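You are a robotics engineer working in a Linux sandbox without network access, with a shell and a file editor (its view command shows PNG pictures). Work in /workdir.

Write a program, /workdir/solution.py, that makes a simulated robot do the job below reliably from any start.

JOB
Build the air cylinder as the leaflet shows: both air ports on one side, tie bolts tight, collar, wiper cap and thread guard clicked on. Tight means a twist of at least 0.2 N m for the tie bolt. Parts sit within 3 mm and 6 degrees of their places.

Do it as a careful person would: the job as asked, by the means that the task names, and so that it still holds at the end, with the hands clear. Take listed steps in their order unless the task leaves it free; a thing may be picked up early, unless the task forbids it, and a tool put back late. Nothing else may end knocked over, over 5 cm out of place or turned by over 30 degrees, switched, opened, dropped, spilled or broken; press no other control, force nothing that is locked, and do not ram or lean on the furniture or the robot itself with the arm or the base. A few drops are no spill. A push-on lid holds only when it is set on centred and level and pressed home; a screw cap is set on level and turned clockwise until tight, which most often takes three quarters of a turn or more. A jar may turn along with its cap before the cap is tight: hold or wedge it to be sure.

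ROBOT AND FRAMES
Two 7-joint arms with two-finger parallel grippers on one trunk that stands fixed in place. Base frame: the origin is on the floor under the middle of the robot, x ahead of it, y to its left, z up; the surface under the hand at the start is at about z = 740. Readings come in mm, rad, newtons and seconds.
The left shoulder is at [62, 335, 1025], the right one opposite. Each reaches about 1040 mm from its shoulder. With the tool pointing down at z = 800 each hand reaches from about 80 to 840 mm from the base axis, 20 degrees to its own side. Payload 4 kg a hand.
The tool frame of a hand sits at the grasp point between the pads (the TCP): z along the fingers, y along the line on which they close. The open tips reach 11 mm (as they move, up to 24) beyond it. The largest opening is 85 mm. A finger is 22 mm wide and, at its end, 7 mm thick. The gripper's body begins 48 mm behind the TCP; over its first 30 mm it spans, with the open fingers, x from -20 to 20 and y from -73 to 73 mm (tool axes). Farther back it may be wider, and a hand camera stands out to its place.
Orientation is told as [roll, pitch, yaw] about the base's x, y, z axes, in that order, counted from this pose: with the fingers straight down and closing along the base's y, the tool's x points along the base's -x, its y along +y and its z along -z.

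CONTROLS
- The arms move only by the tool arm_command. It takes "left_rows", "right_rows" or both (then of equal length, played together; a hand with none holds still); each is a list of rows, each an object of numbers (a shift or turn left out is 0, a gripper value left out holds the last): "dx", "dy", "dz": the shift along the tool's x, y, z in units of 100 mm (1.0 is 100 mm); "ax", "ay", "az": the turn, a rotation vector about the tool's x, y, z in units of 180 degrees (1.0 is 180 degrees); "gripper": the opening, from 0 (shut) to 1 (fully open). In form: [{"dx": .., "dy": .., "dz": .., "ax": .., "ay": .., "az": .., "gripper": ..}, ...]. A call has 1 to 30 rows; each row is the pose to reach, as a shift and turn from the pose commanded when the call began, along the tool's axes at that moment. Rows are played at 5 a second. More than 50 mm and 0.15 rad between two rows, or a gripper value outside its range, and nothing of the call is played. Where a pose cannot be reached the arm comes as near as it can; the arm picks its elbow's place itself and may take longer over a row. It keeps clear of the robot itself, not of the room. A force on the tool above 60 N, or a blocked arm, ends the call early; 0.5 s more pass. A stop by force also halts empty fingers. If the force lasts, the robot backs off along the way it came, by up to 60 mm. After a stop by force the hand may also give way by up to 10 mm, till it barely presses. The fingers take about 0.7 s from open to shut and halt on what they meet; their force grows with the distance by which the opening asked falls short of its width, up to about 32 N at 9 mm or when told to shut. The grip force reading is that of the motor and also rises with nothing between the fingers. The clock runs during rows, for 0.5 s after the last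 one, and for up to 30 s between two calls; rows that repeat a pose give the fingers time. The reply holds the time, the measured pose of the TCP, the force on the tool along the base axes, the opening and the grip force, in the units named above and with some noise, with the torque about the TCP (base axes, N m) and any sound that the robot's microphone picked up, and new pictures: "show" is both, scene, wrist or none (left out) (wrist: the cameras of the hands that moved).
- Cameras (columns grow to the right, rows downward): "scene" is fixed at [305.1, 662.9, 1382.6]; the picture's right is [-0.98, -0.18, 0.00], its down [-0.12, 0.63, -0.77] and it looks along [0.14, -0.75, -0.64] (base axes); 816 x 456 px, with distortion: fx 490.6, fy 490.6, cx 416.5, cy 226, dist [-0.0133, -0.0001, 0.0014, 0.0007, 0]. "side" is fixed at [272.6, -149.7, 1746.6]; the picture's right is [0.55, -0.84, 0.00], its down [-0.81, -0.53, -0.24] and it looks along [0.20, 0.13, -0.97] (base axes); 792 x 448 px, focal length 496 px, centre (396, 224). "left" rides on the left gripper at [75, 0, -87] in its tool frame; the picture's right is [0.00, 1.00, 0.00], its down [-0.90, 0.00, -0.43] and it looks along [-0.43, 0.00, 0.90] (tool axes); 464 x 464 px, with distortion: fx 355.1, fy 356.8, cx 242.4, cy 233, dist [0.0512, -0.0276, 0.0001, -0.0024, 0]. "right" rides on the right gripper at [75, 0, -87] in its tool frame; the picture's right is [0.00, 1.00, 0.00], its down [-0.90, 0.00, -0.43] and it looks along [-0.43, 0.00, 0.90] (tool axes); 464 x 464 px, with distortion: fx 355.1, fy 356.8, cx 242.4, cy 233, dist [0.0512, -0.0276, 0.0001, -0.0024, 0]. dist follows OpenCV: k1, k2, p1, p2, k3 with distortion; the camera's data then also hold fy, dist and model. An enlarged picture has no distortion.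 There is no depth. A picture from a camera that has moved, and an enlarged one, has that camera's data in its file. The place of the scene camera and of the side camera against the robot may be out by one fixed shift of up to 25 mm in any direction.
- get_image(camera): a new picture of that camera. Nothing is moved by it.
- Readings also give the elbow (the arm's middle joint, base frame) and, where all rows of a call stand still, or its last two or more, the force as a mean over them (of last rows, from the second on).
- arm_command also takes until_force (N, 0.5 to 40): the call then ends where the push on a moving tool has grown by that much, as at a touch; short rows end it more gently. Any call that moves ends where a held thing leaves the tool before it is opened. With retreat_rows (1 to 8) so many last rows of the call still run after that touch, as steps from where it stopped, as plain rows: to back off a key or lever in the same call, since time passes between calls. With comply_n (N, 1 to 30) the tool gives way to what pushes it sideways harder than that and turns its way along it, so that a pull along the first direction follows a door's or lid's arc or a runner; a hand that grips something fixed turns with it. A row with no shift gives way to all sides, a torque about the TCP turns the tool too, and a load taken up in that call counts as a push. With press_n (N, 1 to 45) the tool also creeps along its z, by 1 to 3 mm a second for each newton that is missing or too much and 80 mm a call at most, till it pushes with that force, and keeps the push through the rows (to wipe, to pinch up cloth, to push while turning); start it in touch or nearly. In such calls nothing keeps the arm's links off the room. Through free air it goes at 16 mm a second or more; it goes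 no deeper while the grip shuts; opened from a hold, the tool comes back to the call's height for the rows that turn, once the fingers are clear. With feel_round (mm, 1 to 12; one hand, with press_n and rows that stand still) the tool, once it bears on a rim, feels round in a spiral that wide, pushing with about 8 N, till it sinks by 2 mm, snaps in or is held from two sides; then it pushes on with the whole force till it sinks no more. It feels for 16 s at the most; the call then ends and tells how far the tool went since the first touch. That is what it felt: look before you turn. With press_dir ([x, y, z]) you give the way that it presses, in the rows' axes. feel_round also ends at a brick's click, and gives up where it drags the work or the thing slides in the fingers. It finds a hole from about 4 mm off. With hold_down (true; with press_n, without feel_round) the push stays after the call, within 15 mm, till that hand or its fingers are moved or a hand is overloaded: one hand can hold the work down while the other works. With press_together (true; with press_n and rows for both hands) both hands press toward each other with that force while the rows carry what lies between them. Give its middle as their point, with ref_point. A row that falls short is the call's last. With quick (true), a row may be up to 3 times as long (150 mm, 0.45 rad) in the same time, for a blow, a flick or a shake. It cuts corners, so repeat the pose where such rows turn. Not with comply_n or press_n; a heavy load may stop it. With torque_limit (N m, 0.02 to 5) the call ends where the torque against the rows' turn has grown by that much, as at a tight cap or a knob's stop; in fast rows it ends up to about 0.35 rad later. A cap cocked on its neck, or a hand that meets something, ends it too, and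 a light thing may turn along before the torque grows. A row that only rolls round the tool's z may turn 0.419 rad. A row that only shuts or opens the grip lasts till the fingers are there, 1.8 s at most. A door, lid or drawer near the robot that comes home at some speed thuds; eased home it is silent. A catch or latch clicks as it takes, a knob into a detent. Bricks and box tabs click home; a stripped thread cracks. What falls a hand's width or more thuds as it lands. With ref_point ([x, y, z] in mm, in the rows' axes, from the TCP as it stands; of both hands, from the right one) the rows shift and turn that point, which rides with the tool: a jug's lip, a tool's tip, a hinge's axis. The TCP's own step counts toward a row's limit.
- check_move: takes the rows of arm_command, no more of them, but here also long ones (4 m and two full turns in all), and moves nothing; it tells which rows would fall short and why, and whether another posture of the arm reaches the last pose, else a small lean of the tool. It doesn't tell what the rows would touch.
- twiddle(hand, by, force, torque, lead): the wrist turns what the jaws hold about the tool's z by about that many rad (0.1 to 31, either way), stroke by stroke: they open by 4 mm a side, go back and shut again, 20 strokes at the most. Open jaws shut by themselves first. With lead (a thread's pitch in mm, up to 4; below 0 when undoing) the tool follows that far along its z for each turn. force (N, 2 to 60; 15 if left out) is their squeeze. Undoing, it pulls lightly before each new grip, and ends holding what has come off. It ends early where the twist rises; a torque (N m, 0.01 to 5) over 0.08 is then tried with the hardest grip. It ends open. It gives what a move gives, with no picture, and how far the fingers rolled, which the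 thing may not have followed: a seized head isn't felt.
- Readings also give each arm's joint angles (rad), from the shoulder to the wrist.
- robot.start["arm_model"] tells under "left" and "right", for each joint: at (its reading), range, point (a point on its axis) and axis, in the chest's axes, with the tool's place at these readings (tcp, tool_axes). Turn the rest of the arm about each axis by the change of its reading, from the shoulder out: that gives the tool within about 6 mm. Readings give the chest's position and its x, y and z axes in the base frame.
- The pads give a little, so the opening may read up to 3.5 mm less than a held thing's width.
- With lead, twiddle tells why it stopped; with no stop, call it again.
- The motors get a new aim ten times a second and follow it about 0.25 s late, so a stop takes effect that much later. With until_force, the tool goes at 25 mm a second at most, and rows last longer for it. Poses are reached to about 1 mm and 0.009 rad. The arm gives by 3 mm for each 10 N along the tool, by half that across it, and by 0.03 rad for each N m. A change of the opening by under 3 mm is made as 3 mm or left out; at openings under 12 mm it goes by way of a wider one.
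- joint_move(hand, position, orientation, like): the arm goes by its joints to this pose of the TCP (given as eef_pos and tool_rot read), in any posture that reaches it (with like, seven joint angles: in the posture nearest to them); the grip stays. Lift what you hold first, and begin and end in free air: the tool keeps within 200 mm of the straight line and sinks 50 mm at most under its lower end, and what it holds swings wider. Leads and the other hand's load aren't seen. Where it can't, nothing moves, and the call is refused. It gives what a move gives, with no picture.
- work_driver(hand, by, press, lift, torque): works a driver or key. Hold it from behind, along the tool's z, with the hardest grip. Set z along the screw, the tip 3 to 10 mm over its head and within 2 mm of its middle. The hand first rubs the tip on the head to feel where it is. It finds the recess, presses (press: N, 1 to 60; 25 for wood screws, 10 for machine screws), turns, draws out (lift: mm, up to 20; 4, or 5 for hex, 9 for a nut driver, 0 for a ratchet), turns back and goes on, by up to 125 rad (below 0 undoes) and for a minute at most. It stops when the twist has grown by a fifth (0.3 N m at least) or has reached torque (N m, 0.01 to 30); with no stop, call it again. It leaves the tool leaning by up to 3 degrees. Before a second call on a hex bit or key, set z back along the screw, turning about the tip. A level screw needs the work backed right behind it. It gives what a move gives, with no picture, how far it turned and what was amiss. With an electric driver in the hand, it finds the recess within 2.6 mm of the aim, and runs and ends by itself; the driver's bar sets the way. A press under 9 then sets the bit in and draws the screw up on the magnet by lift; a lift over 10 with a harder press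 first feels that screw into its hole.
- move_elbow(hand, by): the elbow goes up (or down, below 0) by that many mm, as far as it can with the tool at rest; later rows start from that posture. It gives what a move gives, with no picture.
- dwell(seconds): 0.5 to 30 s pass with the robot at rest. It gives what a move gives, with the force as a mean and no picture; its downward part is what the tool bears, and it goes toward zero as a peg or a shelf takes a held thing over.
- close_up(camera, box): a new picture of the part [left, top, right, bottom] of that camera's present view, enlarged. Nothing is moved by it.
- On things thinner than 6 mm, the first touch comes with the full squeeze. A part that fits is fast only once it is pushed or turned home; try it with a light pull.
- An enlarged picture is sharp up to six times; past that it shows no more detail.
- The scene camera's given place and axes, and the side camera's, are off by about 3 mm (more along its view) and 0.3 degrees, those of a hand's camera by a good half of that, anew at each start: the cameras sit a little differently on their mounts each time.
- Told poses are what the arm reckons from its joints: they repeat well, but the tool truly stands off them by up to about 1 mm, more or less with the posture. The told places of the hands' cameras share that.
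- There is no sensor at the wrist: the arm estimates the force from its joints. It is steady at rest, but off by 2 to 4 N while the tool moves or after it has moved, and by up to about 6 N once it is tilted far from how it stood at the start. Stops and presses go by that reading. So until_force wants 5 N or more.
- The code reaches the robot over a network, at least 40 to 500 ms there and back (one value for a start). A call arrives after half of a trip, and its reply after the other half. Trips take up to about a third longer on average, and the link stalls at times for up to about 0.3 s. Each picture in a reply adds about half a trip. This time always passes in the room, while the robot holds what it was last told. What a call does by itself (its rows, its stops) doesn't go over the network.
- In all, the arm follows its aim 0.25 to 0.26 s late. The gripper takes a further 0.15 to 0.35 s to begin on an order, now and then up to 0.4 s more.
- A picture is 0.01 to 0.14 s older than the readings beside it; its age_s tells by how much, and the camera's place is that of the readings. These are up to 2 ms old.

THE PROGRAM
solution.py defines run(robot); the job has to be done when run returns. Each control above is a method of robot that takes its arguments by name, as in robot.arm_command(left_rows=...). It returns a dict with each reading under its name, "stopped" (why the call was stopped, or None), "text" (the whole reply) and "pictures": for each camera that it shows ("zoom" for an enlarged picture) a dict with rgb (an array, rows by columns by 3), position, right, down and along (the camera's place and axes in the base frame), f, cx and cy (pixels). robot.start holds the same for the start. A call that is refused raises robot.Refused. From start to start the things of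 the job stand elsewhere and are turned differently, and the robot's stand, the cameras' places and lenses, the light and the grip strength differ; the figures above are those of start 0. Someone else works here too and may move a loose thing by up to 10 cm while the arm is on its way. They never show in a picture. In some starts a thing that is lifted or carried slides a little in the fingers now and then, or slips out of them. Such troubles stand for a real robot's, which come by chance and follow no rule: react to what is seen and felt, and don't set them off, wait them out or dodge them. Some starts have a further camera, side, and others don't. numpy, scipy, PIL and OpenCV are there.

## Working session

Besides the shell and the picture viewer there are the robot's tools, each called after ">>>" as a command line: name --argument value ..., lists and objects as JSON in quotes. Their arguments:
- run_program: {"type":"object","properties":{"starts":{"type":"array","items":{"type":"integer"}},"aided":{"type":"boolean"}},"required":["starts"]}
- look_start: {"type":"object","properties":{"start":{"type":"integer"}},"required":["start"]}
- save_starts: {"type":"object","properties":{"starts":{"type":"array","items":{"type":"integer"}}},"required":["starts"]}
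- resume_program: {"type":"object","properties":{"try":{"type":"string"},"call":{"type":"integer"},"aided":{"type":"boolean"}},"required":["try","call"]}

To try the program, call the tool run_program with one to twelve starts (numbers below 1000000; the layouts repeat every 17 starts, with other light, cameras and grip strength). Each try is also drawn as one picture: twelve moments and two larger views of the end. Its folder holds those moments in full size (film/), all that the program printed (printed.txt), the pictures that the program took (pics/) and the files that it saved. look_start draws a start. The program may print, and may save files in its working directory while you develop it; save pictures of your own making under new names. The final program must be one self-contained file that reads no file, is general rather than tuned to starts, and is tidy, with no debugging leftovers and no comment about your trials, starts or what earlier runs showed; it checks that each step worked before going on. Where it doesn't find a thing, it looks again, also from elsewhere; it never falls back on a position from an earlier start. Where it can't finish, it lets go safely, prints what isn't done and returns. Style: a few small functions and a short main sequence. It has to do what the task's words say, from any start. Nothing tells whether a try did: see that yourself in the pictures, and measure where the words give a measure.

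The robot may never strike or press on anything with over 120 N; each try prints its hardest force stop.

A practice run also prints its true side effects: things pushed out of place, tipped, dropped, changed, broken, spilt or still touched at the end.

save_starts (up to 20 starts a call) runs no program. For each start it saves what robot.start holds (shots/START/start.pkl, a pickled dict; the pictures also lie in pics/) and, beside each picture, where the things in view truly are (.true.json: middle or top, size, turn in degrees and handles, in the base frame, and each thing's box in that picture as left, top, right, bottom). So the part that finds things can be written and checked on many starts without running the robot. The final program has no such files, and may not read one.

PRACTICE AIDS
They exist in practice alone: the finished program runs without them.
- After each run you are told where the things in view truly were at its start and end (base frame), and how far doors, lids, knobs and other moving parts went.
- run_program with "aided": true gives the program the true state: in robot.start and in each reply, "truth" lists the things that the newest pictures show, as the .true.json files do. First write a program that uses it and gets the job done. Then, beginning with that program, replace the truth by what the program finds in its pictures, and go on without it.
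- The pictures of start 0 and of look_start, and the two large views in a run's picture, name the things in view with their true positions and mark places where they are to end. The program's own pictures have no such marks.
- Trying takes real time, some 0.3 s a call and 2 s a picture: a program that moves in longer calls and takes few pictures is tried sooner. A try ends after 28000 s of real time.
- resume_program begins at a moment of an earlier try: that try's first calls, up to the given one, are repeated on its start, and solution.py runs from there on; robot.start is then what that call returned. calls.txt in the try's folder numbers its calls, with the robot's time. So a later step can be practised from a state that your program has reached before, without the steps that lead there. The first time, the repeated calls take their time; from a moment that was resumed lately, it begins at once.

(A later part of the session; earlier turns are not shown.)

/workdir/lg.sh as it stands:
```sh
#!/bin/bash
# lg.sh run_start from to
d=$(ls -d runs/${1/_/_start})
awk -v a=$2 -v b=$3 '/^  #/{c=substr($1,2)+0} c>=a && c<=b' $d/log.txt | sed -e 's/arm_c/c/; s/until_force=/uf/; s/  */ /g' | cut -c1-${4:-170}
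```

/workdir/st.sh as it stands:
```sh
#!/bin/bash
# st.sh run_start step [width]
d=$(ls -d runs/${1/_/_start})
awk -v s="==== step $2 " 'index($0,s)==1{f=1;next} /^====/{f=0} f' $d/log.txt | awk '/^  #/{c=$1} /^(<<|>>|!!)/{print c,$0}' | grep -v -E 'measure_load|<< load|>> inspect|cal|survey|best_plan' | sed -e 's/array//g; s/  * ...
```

>>> run_program --starts '[107,109,110,111,112,113,114,115,116,117,118,119]'

```text
start 107: the program ran to its end; ended at 2958 s after 874 calls; force stops 0; side effects: none; picture: runs/049_start107/film.png
truly, at the start (base frame, mm): cylinder base middle [597.0, 66.0, 762.0], turned -64.0 degrees; barrel seal middle [715.0, -90.0, 755.0], turned -90.0 degrees; bumper ring middle [537.0, 330.0, 744.0], turned -171.0 degrees; piston rod middle [591.0, -359.0, 828.0], turned -151.0 degrees; piston seal middle [483.0, -33.0, 744.0], turned -8.0 degrees; guide ring middle [766.0, -68.0, 745.0], turned 139.0 degrees; magnet ring middle [460.0, 156.0, 744.0], turned -128.0 degrees; piston seal middle [595.0, -69.0, 744.0], turned 47.0 degrees; piston disc middle [528.0, -212.0, 744.0], turned -19.0 degrees; cylinder barrel middle [758.0, 49.0, 788.0], turned -148.0 degrees; stepped seal middle [594.0, 224.0, 745.0], turned 74.0 degrees; cylinder head middle [850.0, -350.0, 759.0], turned -144.0 degrees; guide bush middle [533.0, -151.0, 753.0], turned -175.0 degrees; tie bolt middle [716.0, -161.0, 826.0], turned -90.0 degrees; tie bolt middle [716.0, -217.0, 826.0], turned -90.0 degrees; tie bolt middle [716.0, -273.0, 826.0], turned -90.0 degrees
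truly, at the end (base frame, mm): cylinder base middle [597.0, 66.0, 762.0], turned -64.0 degrees; barrel seal middle [605.0, 70.0, 776.0], turned -48.0 degrees; bumper ring middle [605.0, 70.0, 784.0], turned -53.0 degrees; piston rod middle [605.0, 70.0, 852.0], turned -119.0 degrees; piston seal middle [606.0, 70.0, 825.0], turned 12.0 degrees; guide ring middle [605.0, 70.0, 808.0], turned 21.0 degrees; piston seal middle [605.0, 70.0, 798.0], turned 54.0 degrees; piston disc middle [605.0, 70.0, 834.0], turned 17.0 degrees; cylinder barrel middle [605.0, 70.0, 826.0], turned -58.0 degrees; stepped seal middle [605.0, 70.0, 873.0], turned 130.0 degrees; cylinder head middle [598.0, 66.0, 890.0], turned -64.0 degrees; guide bush middle [605.0, 70.0, 905.0], turned 156.0 degrees; tie bolt middle [618.0, 110.0, 844.0], turned -116.0 degrees; tie bolt middle [645.0, 56.0, 844.0], turned 154.0 degrees; tie bolt middle [564.0, 83.0, 844.0], turned -91.0 degrees; tie bolt middle [591.0, 30.0, 844.0], turned -122.0 degrees
[7#271] Trouble: the piston seal slipped out of the fingers
[8#310] Trouble: the piston disc slipped out of the fingers
[18#751] Trouble: the guide bush slipped out of the fingers
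[20#872] The cylinder is assembled.
MB 385 t 2957.3 real 2131 calls 874

start 109: the program ran to its end; ended at 2684 s after 818 calls; force stops 0; side effects: none; picture: runs/049_start109/film.png
truly, at the start (base frame, mm): cylinder base middle [623.0, -25.0, 762.0], turned 171.0 degrees; barrel seal middle [715.0, -140.0, 755.0], turned -90.0 degrees; bumper ring middle [465.0, -129.0, 744.0], turned 85.0 degrees; piston rod middle [492.0, -518.0, 828.0], turned 138.0 degrees; piston seal middle [505.0, 38.0, 744.0], turned 45.0 degrees; guide ring middle [574.0, -188.0, 745.0], turned 134.0 degrees; magnet ring middle [649.0, 181.0, 744.0], turned -76.0 degrees; piston seal middle [661.0, -139.0, 744.0], turned -95.0 degrees; piston disc middle [515.0, 125.0, 744.0], turned -92.0 degrees; cylinder barrel middle [750.0, 185.0, 788.0], turned 44.0 degrees; stepped seal middle [640.0, 95.0, 745.0], turned 109.0 degrees; cylinder head middle [630.0, -445.0, 759.0], turned -70.0 degrees; guide bush middle [623.0, -315.0, 753.0], turned 179.0 degrees; tie bolt middle [716.0, -211.0, 826.0], turned -90.0 degrees; tie bolt middle [716.0, -267.0, 826.0], turned -90.0 degrees; tie bolt middle [716.0, -323.0, 826.0], turned -90.0 degrees
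truly, at the end (base frame, mm): cylinder base middle [547.0, -51.0, 762.0], turned 171.0 degrees; barrel seal middle [545.0, -59.0, 776.0], turned 52.0 degrees; bumper ring middle [546.0, -59.0, 784.0], turned -47.0 degrees; piston rod middle [546.0, -59.0, 852.0], turned -155.0 degrees; piston seal middle [546.0, -59.0, 798.0], turned 55.0 degrees; guide ring middle [546.0, -59.0, 808.0], turned 139.0 degrees; magnet ring middle [546.0, -59.0, 817.0], turned 140.0 degrees; piston seal middle [546.0, -59.0, 825.0], turned 163.0 degrees; piston disc middle [546.0, -59.0, 834.0], turned 138.0 degrees; cylinder barrel middle [546.0, -59.0, 826.0], turned -27.0 degrees; stepped seal middle [546.0, -59.0, 872.0], turned 145.0 degrees; cylinder head middle [547.0, -51.0, 890.0], turned 171.0 degrees; guide bush middle [546.0, -59.0, 905.0], turned -70.0 degrees; tie bolt middle [580.0, -34.0, 844.0], turned -103.0 degrees; tie bolt middle [512.0, -84.0, 844.0], turned -168.0 degrees; tie bolt middle [521.0, -25.0, 844.0], turned -136.0 degrees
[16#548] Trouble: the tie bolt slipped out of the fingers
[20#816] The cylinder is assembled.
MB 389 t 2684.3 real 2051 calls 818

start 110: the program ran to its end; ended at 2415 s after 743 calls; force stops 0; side effects: none; picture: runs/049_start110/film.png
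truly, at the start (base frame, mm): cylinder base middle [400.0, -32.0, 762.0], turned -85.0 degrees; barrel seal middle [565.0, -140.0, 755.0], turned -90.0 degrees; bumper ring middle [327.0, -224.0, 744.0], turned 101.0 degrees; piston rod middle [466.0, -237.0, 828.0], turned 104.0 degrees; piston seal middle [592.0, 52.0, 744.0], turned 118.0 degrees; guide ring middle [488.0, -162.0, 745.0], turned 175.0 degrees; magnet ring middle [341.0, 147.0, 744.0], turned -107.0 degrees; piston seal middle [289.0, -421.0, 744.0], turned -128.0 degrees; piston disc middle [474.0, -349.0, 744.0], turned 170.0 degrees; cylinder barrel middle [558.0, -35.0, 788.0], turned -103.0 degrees; stepped seal middle [287.0, 23.0, 745.0], turned 70.0 degrees; cylinder head middle [384.0, -434.0, 759.0], turned -6.0 degrees; guide bush middle [695.0, -415.0, 753.0], turned 70.0 degrees; tie bolt middle [566.0, -211.0, 826.0], turned -90.0 degrees; tie bolt middle [566.0, -267.0, 826.0], turned -90.0 degrees; tie bolt middle [566.0, -323.0, 826.0], turned -90.0 degrees
truly, at the end (base frame, mm): cylinder base middle [401.0, -32.0, 762.0], turned -85.0 degrees; barrel seal middle [408.0, -32.0, 776.0], turned -70.0 degrees; bumper ring middle [409.0, -31.0, 784.0], turned 79.0 degrees; piston rod middle [409.0, -32.0, 852.0], turned -141.0 degrees; piston seal middle [410.0, -32.0, 798.0], turned 53.0 degrees; guide ring middle [410.0, -32.0, 808.0], turned -69.0 degrees; magnet ring middle [409.0, -32.0, 817.0], turned -97.0 degrees; piston seal middle [410.0, -32.0, 825.0], turned 153.0 degrees; piston disc middle [409.0, -32.0, 834.0], turned -55.0 degrees; cylinder barrel middle [409.0, -32.0, 826.0], turned -78.0 degrees; stepped seal middle [409.0, -32.0, 872.0], turned -105.0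 degrees; cylinder head middle [401.0, -33.0, 890.0], turned -85.0 degrees; guide bush middle [409.0, -32.0, 905.0], turned 105.0 degrees; tie bolt middle [376.0, -4.0, 844.0], turned -162.0 degrees; tie bolt middle [441.0, -59.0, 844.0], turned -91.0 degrees; tie bolt middle [381.0, -64.0, 844.0], turned -28.0 degrees
[10#327] Trouble: the barrel is not where it was
[20#741] The cylinder is assembled.
MB 381 t 2415.0 real 1962 calls 743

start 111: the program ran to its end; ended at 2493 s after 753 calls; force stops 0; side effects: none; picture: runs/049_start111/film.png
truly, at the start (base frame, mm): cylinder base middle [462.0, 77.0, 762.0], turned -91.0 degrees; barrel seal middle [565.0, -40.0, 755.0], turned -90.0 degrees; bumper ring middle [317.0, 109.0, 744.0], turned -20.0 degrees; piston rod middle [723.0, -177.0, 828.0], turned 71.0 degrees; piston seal middle [363.0, 30.0, 744.0], turned -176.0 degrees; guide ring middle [379.0, -285.0, 745.0], turned 63.0 degrees; magnet ring middle [423.0, 239.0, 744.0], turned 103.0 degrees; piston seal middle [314.0, -128.0, 744.0], turned -96.0 degrees; piston disc middle [366.0, -45.0, 744.0], turned -107.0 degrees; cylinder barrel middle [332.0, 191.0, 788.0], turned 87.0 degrees; stepped seal middle [601.0, 50.0, 745.0], turned -86.0 degrees; cylinder head middle [453.0, -174.0, 759.0], turned -91.0 degrees; guide bush middle [552.0, 167.0, 753.0], turned -60.0 degrees; tie bolt middle [566.0, -111.0, 826.0], turned -90.0 degrees; tie bolt middle [566.0, -167.0, 826.0], turned -90.0 degrees; tie bolt middle [566.0, -223.0, 826.0], turned -90.0 degrees
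truly, at the end (base frame, mm): cylinder base middle [464.0, 78.0, 762.0], turned -90.0 degrees; barrel seal middle [472.0, 78.0, 776.0], turned -46.0 degrees; bumper ring middle [472.0, 78.0, 784.0], turned 56.0 degrees; piston rod middle [472.0, 78.0, 852.0], turned 107.0 degrees; piston seal middle [472.0, 78.0, 825.0], turned 50.0 degrees; guide ring middle [472.0, 78.0, 808.0], turned -102.0 degrees; magnet ring middle [472.0, 78.0, 817.0], turned 148.0 degrees; piston seal middle [472.0, 78.0, 798.0], turned -125.0 degrees; piston disc middle [472.0, 78.0, 834.0], turned -94.0 degrees; cylinder barrel middle [472.0, 78.0, 826.0], turned 147.0 degrees; stepped seal middle [472.0, 78.0, 872.0], turned 63.0 degrees; cylinder head middle [464.0, 77.0, 890.0], turned -90.0 degrees; guide bush middle [473.0, 78.0, 905.0], turned -166.0 degrees; tie bolt middle [502.0, 48.0, 844.0], turned -59.0 degrees; tie bolt middle [502.0, 108.0, 844.0], turned -163.0 degrees; tie bolt middle [442.0, 108.0, 844.0], turned -53.0 degrees
[0#29] Trouble: the head is not where it was
[20#751] The cylinder is assembled.
MB 383 t 2493.2 real 1965 calls 753

start 112: the program ran to its end; ended at 2621 s after 823 calls; force stops 0; side effects: none; picture: runs/049_start112/film.png
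truly, at the start (base frame, mm): cylinder base middle [718.0, 28.0, 762.0], turned 88.0 degrees; barrel seal middle [715.0, -90.0, 755.0], turned -90.0 degrees; bumper ring middle [444.0, 36.0, 744.0], turned 152.0 degrees; piston rod middle [594.0, -174.0, 828.0], turned 145.0 degrees; piston seal middle [515.0, 187.0, 744.0], turned 8.0 degrees; guide ring middle [513.0, -282.0, 745.0], turned 23.0 degrees; magnet ring middle [539.0, 78.0, 744.0], turned -147.0 degrees; piston seal middle [463.0, -79.0, 744.0], turned -24.0 degrees; piston disc middle [612.0, -330.0, 744.0], turned -66.0 degrees; cylinder barrel middle [667.0, 275.0, 788.0], turned 71.0 degrees; stepped seal middle [617.0, 184.0, 745.0], turned -172.0 degrees; cylinder head middle [817.0, -281.0, 759.0], turned -75.0 degrees; guide bush middle [635.0, 98.0, 753.0], turned 78.0 degrees; tie bolt middle [716.0, -161.0, 826.0], turned -90.0 degrees; tie bolt middle [716.0, -217.0, 826.0], turned -90.0 degrees; tie bolt middle [716.0, -273.0, 826.0], turned -90.0 degrees
truly, at the end (base frame, mm): cylinder base middle [638.0, 11.0, 762.0], turned 90.0 degrees; barrel seal middle [630.0, 11.0, 776.0], turned -76.0 degrees; bumper ring middle [631.0, 11.0, 784.0], turned 3.0 degrees; piston rod middle [630.0, 11.0, 852.0], turned 160.0 degrees; piston seal middle [630.0, 12.0, 825.0], turned -159.0 degrees; guide ring middle [630.0, 12.0, 808.0], turned -157.0 degrees; magnet ring middle [630.0, 11.0, 817.0], turned 77.0 degrees; piston seal middle [630.0, 12.0, 798.0], turned -39.0 degrees; piston disc middle [630.0, 12.0, 834.0], turned 36.0 degrees; cylinder barrel middle [630.0, 12.0, 826.0], turned 85.0 degrees; stepped seal middle [630.0, 12.0, 873.0], turned 172.0 degrees; cylinder head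 middle [638.0, 11.0, 890.0], turned 90.0 degrees; guide bush middle [630.0, 12.0, 905.0], turned 92.0 degrees; tie bolt middle [660.0, 41.0, 844.0], turned -169.0 degrees; tie bolt middle [600.0, -19.0, 844.0], turned -162.0 degrees; tie bolt middle [600.0, 41.0, 844.0], turned 146.0 degrees
[20#821] The cylinder is assembled.
MB 356 t 2621.3 real 1992 calls 823

start 113: the program ran to its end; ended at 1517 s after 629 calls; force stops 0; side effects: none; picture: runs/049_start113/film.png
truly, at the start (base frame, mm): cylinder base middle [461.0, 73.0, 762.0], turned -92.0 degrees; barrel seal middle [565.0, -40.0, 755.0], turned -90.0 degrees; bumper ring middle [356.0, -7.0, 744.0], turned -136.0 degrees; piston rod middle [666.0, -235.0, 828.0], turned -177.0 degrees; piston seal middle [320.0, -105.0, 744.0], turned 89.0 degrees; guide ring middle [389.0, -197.0, 745.0], turned 57.0 degrees; magnet ring middle [420.0, 212.0, 744.0], turned -61.0 degrees; piston seal middle [299.0, -213.0, 744.0], turned -16.0 degrees; piston disc middle [307.0, 158.0, 744.0], turned -60.0 degrees; cylinder barrel middle [452.0, -94.0, 788.0], turned -150.0 degrees; stepped seal middle [572.0, 288.0, 745.0], turned -163.0 degrees; cylinder head middle [446.0, -365.0, 759.0], turned -113.0 degrees; guide bush middle [534.0, 196.0, 753.0], turned 2.0 degrees; tie bolt middle [566.0, -111.0, 826.0], turned -90.0 degrees; tie bolt middle [566.0, -167.0, 826.0], turned -90.0 degrees; tie bolt middle [566.0, -223.0, 826.0], turned -90.0 degrees
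truly, at the end (base frame, mm): cylinder base middle [462.0, 73.0, 762.0], turned -92.0 degrees; barrel seal middle [470.0, 73.0, 776.0], turned 73.0 degrees; bumper ring middle [470.0, 73.0, 784.0], turned -137.0 degrees; piston rod middle [470.0, 73.0, 852.0], turned -163.0 degrees; piston seal middle [470.0, 73.0, 825.0], turned 69.0 degrees; guide ring middle [469.0, 72.0, 808.0], turned 39.0 degrees; magnet ring middle [470.0, 73.0, 817.0], turned -64.0 degrees; piston seal middle [470.0, 73.0, 798.0], turned 176.0 degrees; piston disc middle [470.0, 72.0, 834.0], turned -15.0 degrees; cylinder barrel middle [470.0, 73.0, 826.0], turned 103.0 degrees; stepped seal middle [470.0, 72.0, 873.0], turned -47.0 degrees; cylinder head middle [462.0, 72.0, 890.0], turned -92.0 degrees; guide bush middle [534.0, 196.0, 753.0], turned 2.0 degrees; tie bolt middle [566.0, -111.0, 826.0], turned -90.0 degrees; tie bolt middle [566.0, -167.0, 826.0], turned -90.0 degrees; tie bolt middle [566.0, -223.0, 826.0], turned -90.0 degrees
[9#333] Trouble: the collar slipped out of the fingers
[9#445] Trouble: the collar is not home
[9#487] Trouble: the collar is not home
[13#605] Trouble: the tie bolt slipped out of the fingers
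1775, in persist
    survey(cell, attempt - 1)
    ~~~~~~^^^^^^^^^^^^^^^^^^^
  File "solution.py", line 1863, in g
    log(f'>> {name}', show(*a, **k)); r = f(*a, **k)
                                          ~^^^^^^^^^
  File "solution.py", line 1331, in survey
    cell.bench.update(views, afresh=count % 2)
    ~~~~~~~~~~~~~~~~~^^^^^^^^^^^^^^^^^^^^^^^^^
  File "solution.py", line 822, in update
    wanted.remove(part.name)
    ~~~~~~~~~~~~~^^^^^^^^^^^
ValueError: list.remove(x): x not in list

MB 382 t 1516.9 real 703 calls 629

start 114: the program ran to its end; ended at 2382 s after 732 calls; force stops 0; side effects: none; picture: runs/049_start114/film.png
truly, at the start (base frame, mm): cylinder base middle [502.0, -117.0, 762.0], turned 148.0 degrees; barrel seal middle [715.0, -90.0, 755.0], turned -90.0 degrees; bumper ring middle [509.0, -246.0, 744.0], turned -7.0 degrees; piston rod middle [869.0, -270.0, 828.0], turned -106.0 degrees; piston seal middle [555.0, -386.0, 744.0], turned -59.0 degrees; guide ring middle [461.0, -443.0, 745.0], turned -35.0 degrees; magnet ring middle [414.0, 109.0, 744.0], turned 92.0 degrees; piston seal middle [416.0, -256.0, 744.0], turned 124.0 degrees; piston disc middle [787.0, -199.0, 744.0], turned 5.0 degrees; cylinder barrel middle [725.0, 126.0, 788.0], turned 152.0 degrees; stepped seal middle [669.0, 241.0, 745.0], turned 73.0 degrees; cylinder head middle [604.0, -266.0, 759.0], turned -90.0 degrees; guide bush middle [461.0, -332.0, 753.0], turned -133.0 degrees; tie bolt middle [716.0, -161.0, 826.0], turned -90.0 degrees; tie bolt middle [716.0, -217.0, 826.0], turned -90.0 degrees; tie bolt middle [716.0, -273.0, 826.0], turned -90.0 degrees
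truly, at the end (base frame, mm): cylinder base middle [507.0, -122.0, 762.0], turned 147.0 degrees; barrel seal middle [502.0, -130.0, 776.0], turned -168.0 degrees; bumper ring middle [502.0, -129.0, 784.0], turned 36.0 degrees; piston rod middle [502.0, -129.0, 852.0], turned -142.0 degrees; piston seal middle [503.0, -128.0, 825.0], turned 103.0 degrees; guide ring middle [503.0, -128.0, 808.0], turned -7.0 degrees; magnet ring middle [503.0, -128.0, 817.0], turned 106.0 degrees; piston seal middle [503.0, -129.0, 798.0], turned -61.0 degrees; piston disc middle [503.0, -129.0, 834.0], turned -79.0 degrees; cylinder barrel middle [503.0, -128.0, 826.0], turned 91.0 degrees; stepped seal middle [502.0, -128.0, 872.0], turned -95.0 degrees; cylinder head middle [506.0, -122.0, 890.0], turned 147.0 degrees; guide bush middle [502.0, -129.0, 905.0], turned -76.0 degrees; tie bolt middle [544.0, -120.0, 844.0], turned -143.0 degrees; tie bolt middle [461.0, -138.0, 844.0], turned 134.0 degrees; tie bolt middle [512.0, -170.0, 844.0], turned -89.0 degrees
[20#730] The cylinder is assembled.
MB 380 t 2382.3 real 1975 calls 732

start 115: the program ran to its end; ended at 2606 s after 817 calls; force stops 0; side effects: none; picture: runs/049_start115/film.png
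truly, at the start (base frame, mm): cylinder base middle [529.0, 18.0, 762.0], turned -76.0 degrees; barrel seal middle [665.0, -40.0, 755.0], turned -90.0 degrees; bumper ring middle [557.0, -108.0, 744.0], turned 36.0 degrees; piston rod middle [823.0, -310.0, 828.0], turned 9.0 degrees; piston seal middle [406.0, 201.0, 744.0], turned -171.0 degrees; guide ring middle [461.0, -395.0, 745.0], turned 147.0 degrees; magnet ring middle [510.0, 197.0, 744.0], turned 31.0 degrees; piston seal middle [416.0, 47.0, 744.0], turned 139.0 degrees; piston disc middle [746.0, -235.0, 744.0], turned -107.0 degrees; cylinder barrel middle [490.0, 322.0, 788.0], turned 81.0 degrees; stepped seal middle [620.0, 305.0, 745.0], turned 109.0 degrees; cylinder head middle [568.0, -279.0, 759.0], turned 133.0 degrees; guide bush middle [595.0, 196.0, 753.0], turned -56.0 degrees; tie bolt middle [666.0, -111.0, 826.0], turned -90.0 degrees; tie bolt middle [666.0, -167.0, 826.0], turned -90.0 degrees; tie bolt middle [666.0, -223.0, 826.0], turned -90.0 degrees
truly, at the end (base frame, mm): cylinder base middle [531.0, 18.0, 762.0], turned -76.0 degrees; barrel seal middle [539.0, 19.0, 776.0], turned 149.0 degrees; bumper ring middle [540.0, 20.0, 784.0], turned -87.0 degrees; piston rod middle [540.0, 20.0, 852.0], turned 85.0 degrees; piston seal middle [540.0, 20.0, 798.0], turned 3.0 degrees; guide ring middle [540.0, 20.0, 808.0], turned -20.0 degrees; magnet ring middle [540.0, 20.0, 817.0], turned -136.0 degrees; piston seal middle [540.0, 20.0, 825.0], turned -174.0 degrees; piston disc middle [540.0, 20.0, 834.0], turned -86.0 degrees; cylinder barrel middle [540.0, 20.0, 826.0], turned -89.0 degrees; cylinder head middle [532.0, 18.0, 890.0], turned -76.0 degrees; guide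 bush middle [540.0, 20.0, 905.0], turned -132.0 degrees; tie bolt middle [561.0, 56.0, 844.0], turned -169.0 degrees; tie bolt middle [503.0, 42.0, 844.0], turned -134.0 degrees; tie bolt middle [575.0, -2.0, 844.0], turned 113.0 degrees; tie bolt middle [517.0, -16.0, 844.0], turned -108.0 degrees
[7#257] Trouble: the piston seal slipped out of the fingers
[20#815] The cylinder is assembled.
MB 380 t 2605.9 real 2047 calls 817

start 116: the program ran to its end; ended at 3340 s after 1136 calls; force stops 0; side effects: none; picture: runs/049_start116/film.png
truly, at the start (base frame, mm): cylinder base middle [439.0, 54.0, 762.0], turned -91.0 degrees; barrel seal middle [565.0, -40.0, 755.0], turned -90.0 degrees; bumper ring middle [329.0, 21.0, 744.0], turned 67.0 degrees; piston rod middle [305.0, -250.0, 828.0], turned -81.0 degrees; piston seal middle [497.0, -89.0, 744.0], turned 93.0 degrees; guide ring middle [676.0, -219.0, 745.0], turned 137.0 degrees; magnet ring middle [468.0, 269.0, 744.0], turned -135.0 degrees; piston seal middle [540.0, 37.0, 744.0], turned 50.0 degrees; piston disc middle [416.0, -58.0, 744.0], turned 12.0 degrees; cylinder barrel middle [348.0, 254.0, 788.0], turned -74.0 degrees; stepped seal middle [571.0, 133.0, 745.0], turned -150.0 degrees; cylinder head middle [432.0, -257.0, 759.0], turned -83.0 degrees; guide bush middle [299.0, 131.0, 753.0], turned -132.0 degrees; tie bolt middle [566.0, -111.0, 826.0], turned -90.0 degrees; tie bolt middle [566.0, -167.0, 826.0], turned -90.0 degrees; tie bolt middle [566.0, -223.0, 826.0], turned -90.0 degrees
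truly, at the end (base frame, mm): cylinder base middle [440.0, 54.0, 762.0], turned -91.0 degrees; barrel seal middle [448.0, 54.0, 776.0], turned -45.0 degrees; bumper ring middle [448.0, 54.0, 784.0], turned 78.0 degrees; piston rod middle [448.0, 54.0, 852.0], turned -172.0 degrees; piston seal middle [448.0, 54.0, 798.0], turned -147.0 degrees; guide ring middle [448.0, 54.0, 808.0], turned 123.0 degrees; piston seal middle [448.0, 54.0, 825.0], turned 21.0 degrees; piston disc middle [448.0, 54.0, 834.0], turned -97.0 degrees; cylinder barrel middle [448.0, 54.0, 826.0], turned -27.0 degrees; stepped seal middle [448.0, 54.0, 873.0], turned 117.0 degrees; cylinder head middle [441.0, 54.0, 890.0], turned -91.0 degrees; guide bush middle [448.0, 54.0, 905.0], turned 152.0 degrees; tie bolt middle [418.0, 85.0, 844.0], turned -138.0 degrees; tie bolt middle [477.0, 24.0, 844.0], turned -77.0 degrees; tie bolt middle [478.0, 84.0, 844.0], turned -167.0 degrees; tie bolt middle [417.0, 25.0, 844.0], turned -168.0 degrees
[19#669] Trouble: the wiper cap slipped out of the fingers
[20#809] Trouble: the thread guard slipped out of the fingers
[20#888] Trouble: the thread guard is not seen on the cylinder
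[20#929] Trouble: no arm can bring the thread guard to the cylinder
[20#970] Trouble: no arm can bring the thread guard to the cylinder
[20#1011] Trouble: no arm can bring the thread guard to the cylinder
[20#1052] Trouble: no arm can bring the thread guard to the cylinder
[20#1093] Trouble: no arm can bring the thread guard to the cylinder
[20#1134] Trouble: no arm can bring the thread guard to the cylinder
[20#1134] Not done: mount the thread guard
MB 383 t 3339.9 real 2449 calls 1136

start 117: the program ran to its end; ended at 2710 s after 889 calls; force stops 0; side effects: none; picture: runs/049_start117/film.png
truly, at the start (base frame, mm): cylinder base middle [551.0, 29.0, 762.0], turned -90.0 degrees; barrel seal middle [715.0, -90.0, 755.0], turned -90.0 degrees; bumper ring middle [505.0, 153.0, 744.0], turned 32.0 degrees; piston rod middle [495.0, -228.0, 828.0], turned -156.0 degrees; piston seal middle [616.0, -88.0, 744.0], turned 159.0 degrees; guide ring middle [468.0, -379.0, 745.0], turned 161.0 degrees; magnet ring middle [657.0, 100.0, 744.0], turned -80.0 degrees; piston seal middle [644.0, 16.0, 744.0], turned 105.0 degrees; piston disc middle [724.0, 17.0, 744.0], turned 5.0 degrees; cylinder barrel middle [556.0, 232.0, 788.0], turned -12.0 degrees; stepped seal middle [422.0, 178.0, 745.0], turned -37.0 degrees; cylinder head middle [584.0, -333.0, 759.0], turned -100.0 degrees; guide bush middle [656.0, 161.0, 753.0], turned -60.0 degrees; tie bolt middle [716.0, -161.0, 826.0], turned -90.0 degrees; tie bolt middle [716.0, -217.0, 826.0], turned -90.0 degrees; tie bolt middle [716.0, -273.0, 826.0], turned -90.0 degrees
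truly, at the end (base frame, mm): cylinder base middle [551.0, 31.0, 762.0], turned -90.0 degrees; barrel seal middle [559.0, 31.0, 776.0], turned -135.0 degrees; bumper ring middle [560.0, 31.0, 784.0], turned 4.0 degrees; piston rod middle [559.0, 31.0, 852.0], turned -56.0 degrees; piston seal middle [560.0, 32.0, 798.0], turned -161.0 degrees; guide ring middle [559.0, 32.0, 808.0], turned -9.0 degrees; magnet ring middle [559.0, 32.0, 817.0], turned -109.0 degrees; piston seal middle [560.0, 32.0, 825.0], turned -21.0 degrees; piston disc middle [559.0, 32.0, 834.0], turned 17.0 degrees; cylinder barrel middle [560.0, 32.0, 826.0], turned 80.0 degrees; stepped seal middle [559.0, 32.0, 872.0], turned -127.0 degrees; cylinder head middle [551.0, 31.0, 890.0], turned -89.0 degrees; guide bush middle [560.0, 31.0, 905.0], turned 15.0 degrees; tie bolt middle [589.0, 61.0, 844.0], turned -138.0 degrees; tie bolt middle [529.0, 1.0, 844.0], turned -152.0 degrees; tie bolt middle [589.0, 1.0, 844.0], turned -93.0 degrees
[6#202] Trouble: the magnet ring is not where it was
[20#887] The cylinder is assembled.
MB 389 t 2709.7 real 2123 calls 889

start 118: the program ran to its end; ended at 2831 s after 869 calls; force stops 0; side effects: none; picture: runs/049_start118/film.png
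truly, at the start (base frame, mm): cylinder base middle [557.0, -6.0, 762.0], turned 179.0 degrees; barrel seal middle [665.0, -90.0, 755.0], turned -90.0 degrees; bumper ring middle [710.0, 132.0, 744.0], turned -137.0 degrees; piston rod middle [810.0, -404.0, 756.0], turned 81.0 degrees; piston seal middle [539.0, 122.0, 744.0], turned -74.0 degrees; guide ring middle [545.0, -179.0, 745.0], turned 94.0 degrees; magnet ring middle [635.0, 116.0, 744.0], turned -174.0 degrees; piston seal middle [445.0, -102.0, 744.0], turned -143.0 degrees; piston disc middle [406.0, -313.0, 744.0], turned 63.0 degrees; cylinder barrel middle [699.0, 29.0, 788.0], turned -76.0 degrees; stepped seal middle [447.0, 124.0, 745.0], turned 79.0 degrees; cylinder head middle [523.0, -320.0, 759.0], turned -115.0 degrees; guide bush middle [376.0, -8.0, 753.0], turned 178.0 degrees; tie bolt middle [666.0, -161.0, 826.0], turned -90.0 degrees; tie bolt middle [666.0, -217.0, 826.0], turned -90.0 degrees; tie bolt middle [666.0, -273.0, 826.0], turned -90.0 degrees
truly, at the end (base frame, mm): cylinder base middle [557.0, -6.0, 762.0], turned 179.0 degrees; barrel seal middle [558.0, -14.0, 776.0], turned -135.0 degrees; bumper ring middle [557.0, -15.0, 784.0], turned 174.0 degrees; piston rod middle [557.0, -14.0, 852.0], turned -154.0 degrees; piston seal middle [557.0, -15.0, 798.0], turned -75.0 degrees; guide ring middle [557.0, -15.0, 808.0], turned 94.0 degrees; magnet ring middle [557.0, -15.0, 817.0], turned 157.0 degrees; piston seal middle [557.0, -15.0, 825.0], turned -142.0 degrees; piston disc middle [557.0, -15.0, 834.0], turned -26.0 degrees; cylinder barrel middle [557.0, -15.0, 826.0], turned -135.0 degrees; stepped seal middle [557.0, -15.0, 872.0], turned -146.0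 degrees; cylinder head middle [557.0, -7.0, 890.0], turned 179.0 degrees; guide bush middle [557.0, -15.0, 905.0], turned 43.0 degrees; tie bolt middle [587.0, -45.0, 844.0], turned 179.0 degrees; tie bolt middle [528.0, 16.0, 844.0], turned 125.0 degrees; tie bolt middle [588.0, 15.0, 844.0], turned -137.0 degrees
[2#111] Trouble: the bumper ring is not where it was
[16#615] Trouble: the fingers do not get down round the tie bolt
[20#867] The cylinder is assembled.
MB 383 t 2830.4 real 2157 calls 869

start 119: the program ran to its end; ended at 2460 s after 768 calls; force stops 0; side effects: none; picture: runs/049_start119/film.png
truly, at the start (base frame, mm): cylinder base middle [439.0, 129.0, 762.0], turned -89.0 degrees; barrel seal middle [565.0, -40.0, 755.0], turned -90.0 degrees; bumper ring middle [342.0, 76.0, 744.0], turned -72.0 degrees; piston rod middle [309.0, -172.0, 828.0], turned -171.0 degrees; piston seal middle [372.0, -254.0, 744.0], turned -135.0 degrees; guide ring middle [477.0, -140.0, 745.0], turned -15.0 degrees; magnet ring middle [317.0, 264.0, 744.0], turned 68.0 degrees; piston seal middle [393.0, -172.0, 744.0], turned 82.0 degrees; piston disc middle [365.0, -69.0, 744.0], turned -164.0 degrees; cylinder barrel middle [508.0, 306.0, 788.0], turned 102.0 degrees; stepped seal middle [560.0, 150.0, 745.0], turned 162.0 degrees; cylinder head middle [414.0, -362.0, 759.0], turned 96.0 degrees; guide bush middle [652.0, -257.0, 753.0], turned 63.0 degrees; tie bolt middle [566.0, -111.0, 826.0], turned -90.0 degrees; tie bolt middle [566.0, -167.0, 826.0], turned -90.0 degrees; tie bolt middle [566.0, -223.0, 826.0], turned -90.0 degrees
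truly, at the end (base frame, mm): cylinder base middle [440.0, 130.0, 762.0], turned -90.0 degrees; barrel seal middle [447.0, 130.0, 776.0], turned 106.0 degrees; bumper ring middle [448.0, 130.0, 784.0], turned -83.0 degrees; piston rod middle [448.0, 129.0, 852.0], turned -33.0 degrees; piston seal middle [448.0, 129.0, 825.0], turned 140.0 degrees; guide ring middle [448.0, 129.0, 808.0], turned 171.0 degrees; magnet ring middle [448.0, 129.0, 817.0], turned -138.0 degrees; piston seal middle [448.0, 129.0, 798.0], turned -34.0 degrees; piston disc middle [448.0, 129.0, 834.0], turned 110.0 degrees; cylinder barrel middle [448.0, 129.0, 826.0], turned -169.0 degrees; stepped seal middle [448.0, 129.0, 872.0], turned -77.0 degrees; cylinder head middle [440.0, 129.0, 890.0], turned -90.0 degrees; guide bush middle [448.0, 129.0, 905.0], turned -102.0 degrees; tie bolt middle [477.0, 160.0, 844.0], turned -14.0 degrees; tie bolt middle [478.0, 100.0, 844.0], turned -148.0 degrees; tie bolt middle [418.0, 99.0, 844.0], turned -177.0 degrees
[20#766] The cylinder is assembled.
MB 377 t 2459.6 real 1952 calls 768
```

```bash
cd /workdir; ./st.sh 049_113 13 200; ./lg.sh 049_113 585 630 200; grep '<< survey' runs/049_start113/log.txt | tail -2
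```

```text
 >> pick tie bolt [567.12 -280.46 745.5 ] right cost 0.4 lean 0.07 rise 0
#602 >> put goal [439.34 42.72 770. ] entry 940
#605 !! Trouble: the tie bolt slipped out of the fingers
 #585 close_up right
 fit base [470.47 71.83 740.15] moved [0.25 0.3 0.15] rot [ -0. 0. 177.9] score 0.73 col 0.71 vis 0.26
 #586 c r t1432.1 n2 p[471.8, 72.5, 997.5] F[0.8, 0.5, -3.0] w33.6
 #587 c r t1438.1 n27 uf6 p[471.7, 72.5, 922.8] F[0.6, 0.4, -0.1] w33.6
 #588 c r t1439.9 n4 p[471.7, 72.4, 920.8] F[0.9, 0.3, 0.4] w48.4
 #589 c r t1441.5 n5 p[471.8, 72.3, 946.5] F[1.8, 0.7, 1.0] w48.4
>> inspect 
 #590 c r t1442.7 n2 p[472.0, 72.3, 971.5] F[1.5, 1.0, 0.4] w48.4
 #591 joint r t1447.8 n0 p[470.4, 26.3, 1000.2] F[1.4, 0.7, 0.3] w48.4
 #592 c r t1449.4 n2 uf12 p[470.4, 26.4, 1000.3] F[1.4, 0.8, 0.3] w85.2
 #593 close_up right
 fit base [470.48 71.53 739.59] moved [ 0.01 -0.3 -0.41] rot [ -0. 0. 177.8] score 0.67 col 0.63 vis 0.31
 #594 close_up right
 fit head [470.19 71.69 870.58] moved [ 0.11 0.26 -0.42] rot [ 0. -0.1 177.8] score 0.77 col 0.84 vis 0.87
<< inspect (array([-0.29, 0.16, -0.42]), array([ 0. , -0.1, 0. ]))
 judged 0.61 dz 0.0 col 0.84 vis 0.87
==== step 13 mount ('tie bolt', 30, 0) call 594 t 1449.4 real 675
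<< best_plan cost 0.4 0s
>> pick tie bolt [ 567.12 -280.46 745.5 ] right cost 0.4 lean 0.07 rise 0
 #595 joint r t1460.8 n0 p[567.3, -281.9, 971.0] F[1.2, 0.5, -0.4] w85.2
 #596 c r t1462.0 n2 uf12 p[567.0, -281.8, 961.7] F[0.8, 1.0, 0.3] w38.4
 #597 close_up right
 fit tie bolt [ 566.87 -280.8 745.59] moved [-0.25 -0.34 0.09] rot [0. 0. 0.] score 0.53 col 1.00 vis 1.00
 #598 c r t1463.3 n2 p[566.5, -282.0, 951.6] F[1.5, 1.7, 0.5] w38.4
 #599 c r t1466.3 n12 uf6 p[566.9, -282.2, 911.3] F[1.6, 0.8, 1.5] w38.4
 #600 c r t1468.1 n4 p[567.0, -282.2, 911.6] F[1.7, 0.8, 1.9] w24.8
 #601 c r t1470.0 n6 p[566.6, -282.0, 931.9] F[1.5, 0.8, 0.9] w24.8
 #602 c r t1471.4 n4 p[567.1, -282.1, 961.7] F[1.7, 0.3, 0.1] w24.8
>> put goal [439.34 42.72 770. ] entry 940
 #603 c r t1473.2 n6 p[566.6, -281.6, 1125.9] F[0.9, 0.8, -0.3] w24.8
 #604 joint r t1476.5 n0 p[500.2, -46.1, 1125.4] F[0.4, 1.3, 0.3] w0.0 STOP stopped (right hand): the held thing left the tool; the commanded pose HEARD thud, thud
 #605 c r t1478.3 n4 p[501.8, -48.6, 1125.2] F[1.5, 0.9, 0.4] w32.9
!! Trouble: the tie bolt slipped out of the fingers
>> survey 
 #606 joint r t1481.4 n0 p[239.6, -330.1, 1119.7] F[1.7, -0.4, 1.0] w32.9
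 #607 c r t1483.2 n2 uf12 p[239.8, -330.1, 1119.6] F[1.9, -0.8, 0.8] w85.2
 #608 joint l t1486.1 n0 p[419.7, 179.0, 1079.3] F[-0.2, 1.8, 2.3] w85.2
 #609 c l t1487.1 n2 uf12 p[419.6, 179.3, 1079.2] F[-0.3, 1.8, 2.3] w85.2
 #610 get_image left
 #611 joint l t1489.8 n0 p[670.2, 179.8, 1078.8] F[0.5, 0.4, 1.7] w85.2
 #612 c l t1490.8 n2 uf12 p[669.7, 179.6, 1079.2] F[0.8, 0.6, 1.6] w85.2
 #613 get_image left
 #614 joint l t1494.2 n0 p[419.7, -79.6, 1079.6] F[2.1, 2.2, 3.9] w85.2
 #615 c l t1495.2 n2 uf12 p[420.1, -79.6, 1079.4] F[2.1, 2.2, 3.8] w85.2
 #616 get_image left
 #617 joint l t1499.7 n0 p[239.5, 330.0, 1120.3] F[2.2, 0.4, 0.5] w85.2
 #618 c l t1500.7 n2 uf12 p[240.1, 330.2, 1120.2] F[1.2, 1.7, 1.7] w85.2
 #619 joint r t1503.8 n0 p[669.8, -99.5, 1078.9] F[1.5, 0.0, 1.3] w85.2
 #620 c r t1504.8 n2 uf12 p[669.7, -99.9, 1079.2] F[1.5, 0.0, 1.2] w85.2
 #621 get_image right
 #622 joint r t1507.5 n0 p[689.7, -360.3, 1078.6] F[1.7, -0.4, 0.2] w85.2
 #623 c r t1508.6 n2 uf12 p[690.0, -360.1, 1079.4] F[1.6, 0.4, 1.4] w85.2
 #624 get_image right
 #625 joint r t1511.5 n0 p[419.8, -349.8, 1079.1] F[1.2, 0.4, 1.2] w85.2
 #626 c r t1512.5 n2 uf12 p[420.0, -349.8, 1079.0] F[1.2, 0.4, 1.1] w85.2
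 #627 get_image right
 #628 joint r t1515.9 n0 p[240.0, -330.1, 1119.6] F[1.4, 1.1, 1.2] w85.2
 #629 c r t1516.9 n2 uf12 p[240.3, -330.1, 1119.6] F[1.5, 1.1, 1.2] w85.2
Traceback (most recent call last):
 File "solution.py", line 1917, in run
 try: _run(_Robot(robot))
 ~~~~^^^^^^^^^^^^^^^
 File "solution.py", line 1800, in run
 persist(cell, *steps[0][1:])
 ~~~~~~~^^^^^^^^^^^^^^^^^^^^^
 File "solution.py", line 1893, in persist
 return _persist(cell, task, *args)
 File "solution.py", line 1775, in persist
 survey(cell, attempt - 1)
 ~~~~~~^^^^^^^^^^^^^^^^^^^
 File "solution.py", line 1863, in g
 log(f'>> {name}', show(*a, **k)); r = f(*a, **k)
 ~^^^^^^^^^
 File "solution.py", line 1331, in survey
 cell.bench.update(views, afresh=count % 2)
 ~~~~~~~~~~~~~~~~~^^^^^^^^^^^^^^^^^^^^^^^^^
 File "solution.py", line 822, in update
 wanted.remove(part.name)
 ~~~~~~~~~~~~~^^^^^^^^^^^
ValueError: list.remove(x): x not in list

<< survey missing [] rack [567.5 -40.5 740. ] base [468.  73. 740.] 0.00; barrel seal [468.  73. 774.] 0.00; bumper ring [468.  73. 780.] 0.00; piston rod [468.  73. 764.] 0.00; piston seal [468.  73. 794.] 0.00; guide ring [468.  73. 803.] 0.00; magnet ring [468.  73. 813.] 0.00; piston seal [468.  73. 821.] 0.00; piston disc [468.  73. 830.] 0.00; tie bolt [ 566. -112.  746.] 0.00; tie bolt [ 566. -168.  746.] 0.00; tie bolt [ 567. -224.  746.] 0.00; tie bolt [ 567. -280.  746.] 0.00; stepped seal [570. 288. 740.] 0.00; wiper cap [571.  69. 740.] 0.00; thread guard [ 275. -277.  740.] 0.00; collar [538. 195. 740.] 0.00; guide bush [535. 197. 740.] 0.00; head [ 453. -368.  740.] 0.00; barrel [451. -95. 740.] 0.00
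<< survey missing [] rack [567.5 -40.5 740. ] base [470.  72. 740.] 0.00; barrel seal [470.  72. 774.] 0.00; bumper ring [470.  72. 780.] 0.00; piston rod [470.  72. 764.] 0.00; piston seal [470.  72. 794.] 0.00; guide ring [470.  72. 803.] 0.00; magnet ring [470.  72. 813.] 0.00; piston seal [470.  72. 821.] 0.00; piston disc [470.  72. 830.] 0.00; tie bolt [ 565. -113.  746.] 0.00; tie bolt [ 567. -169.  746.] 0.00; tie bolt [ 567. -224.  746.] 0.00; tie bolt [ 567. -280.  746.] 0.00; stepped seal [571. 288. 740.] 0.00; wiper cap [571.  69. 740.] 0.00; thread guard [ 275. -277.  740.] 0.00; collar [535. 198. 740.] 0.00; guide bush [533. 197. 740.] 0.00; head [ 454. -369.  740.] 0.00; barrel [451. -94. 740.] 0.00
```

```bash
cd /workdir; ./st.sh 049_116 20 220 | head -60; ./lg.sh 049_116 795 812 170
```

```text
 >> pick thread guard [577.7 -420.33 740. ] right cost 1.7 lean 0.15 rise 0
#806 >> put goal [448.4 54.39 925. ] entry 940
#809 !! Trouble: the thread guard slipped out of the fingers
#841 << inspect None
#852 << identify thread guard near [660. -81. 749.] views 3 score 0.54 (([660.39, -81.66, 748.85]), ([0., 0., 1.])) 3s
#852 >> pick thread guard [660.39 -81.66 740. ] left cost 5.6 lean 0.15 rise 0
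#864 >> put goal [448.21 53.47 925. ] entry 940
#888 << inspect None
#888 !! Trouble: the thread guard is not seen on the cylinder
#920 << inspect None
#929 << identify thread guard near [480. 57. 916.] views 3 score 0.46 (([478.76, 58.25, 905.42]), ([0.99, 0.07, 0.09])) 3s
#929 << plan_aside thread guard cost inf None 9s
#929 !! Trouble: no arm can bring the thread guard to the cylinder
#961 << inspect None
#970 << identify thread guard near [478. 58. 905.] views 3 score 0.47 (([478.09, 58.2 , 905.8 ]), ([-1. , -0.04, -0.05])) 3s
#970 << plan_aside thread guard cost inf None 10s
#970 !! Trouble: no arm can bring the thread guard to the cylinder
#1002 << inspect None
#1011 << identify thread guard near [478. 58. 906.] views 3 score 0.50 (([477.67, 58.23, 905.98]), ([-1. , -0.04, 0.01])) 3s
#1011 << plan_aside thread guard cost inf None 11s
#1011 !! Trouble: no arm can bring the thread guard to the cylinder
#1043 << inspect None
#1052 << identify thread guard near [478. 59. 906.] views 3 score 0.49 (([477.85, 58.28, 905.63]), ([-1. , -0.02, -0.03])) 3s
#1052 << plan_aside thread guard cost inf None 12s
#1052 !! Trouble: no arm can bring the thread guard to the cylinder
#1084 << inspect None
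#1093 << identify thread guard near [477. 59. 906.] views 3 score 0.46 (([478. , 58.33, 905.98]), ([-1. , -0.04, -0.06])) 3s
#1093 << plan_aside thread guard cost inf None 13s
#1093 !! Trouble: no arm can bring the thread guard to the cylinder
#1125 << inspect None
#1134 << identify thread guard near [478. 54. 906.] views 3 score 0.47 (([477.65, 58.18, 905.95]), ([-1. , -0.04, 0.02])) 3s
#1134 << plan_aside thread guard cost inf None 11s
#1134 !! Trouble: no arm can bring the thread guard to the cylinder
#1134 !! Not done: mount the thread guard
 #795 joint r t2541.0 n0 p[448.7, 9.2, 1024.4] F[-1.0, 1.7, 0.0] w46.8
 #796 c r t2542.7 n2 uf12 p[448.6, 9.2, 1024.3] F[-0.2, 1.3, 0.2] w85.3
 #797 close_up right
 fit head [448.4 54.39 870.54] moved [ 0.22 0.33 -0.46] rot [ -0. 0. 179.1] score 0.41 col 0.72 vis 0.32
 #798 close_up right
 fit wiper cap [448.35 54.14 908.24] moved [ 0.05 -0.75 0.74] rot [ -1. -0.4 179.3] score 0.69 col 0.82 vis 0.70
<< inspect (array([-0.05, -0.25, -0.76]), array([-1. , -0.4, 0.2]))
 judged 0.47 dz -1.5 col 0.82 vis 0.72
==== step 20 mount ('thread guard', 185) call 798 t 2542.7 real 2041
<< best_plan cost 1.7 0s
>> pick thread guard [ 577.7 -420.33 740. ] right cost 1.7 lean 0.15 rise 0
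 #799 joint r t2554.4 n0 p[577.3, -417.7, 971.8] F[-0.4, 0.5, 1.4] w85.3
 #800 c r t2561.2 n5 uf12 p[578.1, -417.5, 820.2] F[-0.3, 0.4, 2.9] w33.3
 #801 close_up right
 fit thread guard [ 578.1 -420.66 739.86] moved [ 0.4 -0.33 -0.14] rot [-0. -0. 0.] score 0.64 col 0.95 vis 1.00
 #802 c r t2562.3 n2 p[577.6, -417.8, 810.1] F[0.3, -0.2, 2.9] w33.3
 #803 c r t2565.4 n12 uf6 p[577.6, -418.3, 769.4] F[0.4, 0.0, 2.8] w33.3
 #804 c r t2567.3 n4 p[577.9, -418.0, 769.5] F[0.1, 0.8, 2.3] w18.7
 #805 c r t2569.1 n6 p[577.9, -418.1, 790.5] F[-0.1, 0.8, -0.9] w18.7
 #806 c r t2570.4 n4 p[578.1, -418.0, 819.6] F[0.5, 0.1, 1.5] w18.7
>> put goal [448.4 54.39 925. ] entry 940
 #807 c r t2572.2 n6 p[578.2, -417.7, 990.4] F[0.1, 0.0, 1.2] w18.7
 #808 joint r t2578.1 n0 p[501.7, -11.3, 988.3] F[-0.5, 0.4, 0.9] w0.0 STOP stopped (right hand): the held thing left the tool; the commanded pose HEARD thud
 #809 c r t2580.0 n4 p[502.9, -13.2, 988.2] F[0.1, -0.5, 0.2] w26.8
!! Trouble: the thread guard slipped out of the fingers
>> survey 
 #810 joint r t2583.4 n0 p[239.4, -329.9, 1119.6] F[1.2, 0.4, 0.9] w26.8
 #811 c r t2585.2 n2 uf12 p[239.6, -329.8, 1119.5] F[1.4, 0.5, 0.9] w85.3
 #812 joint l t2588.0 n0 p[420.4, 179.4, 1078.8] F[0.9, 1.8, 0.7] w85.3
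```

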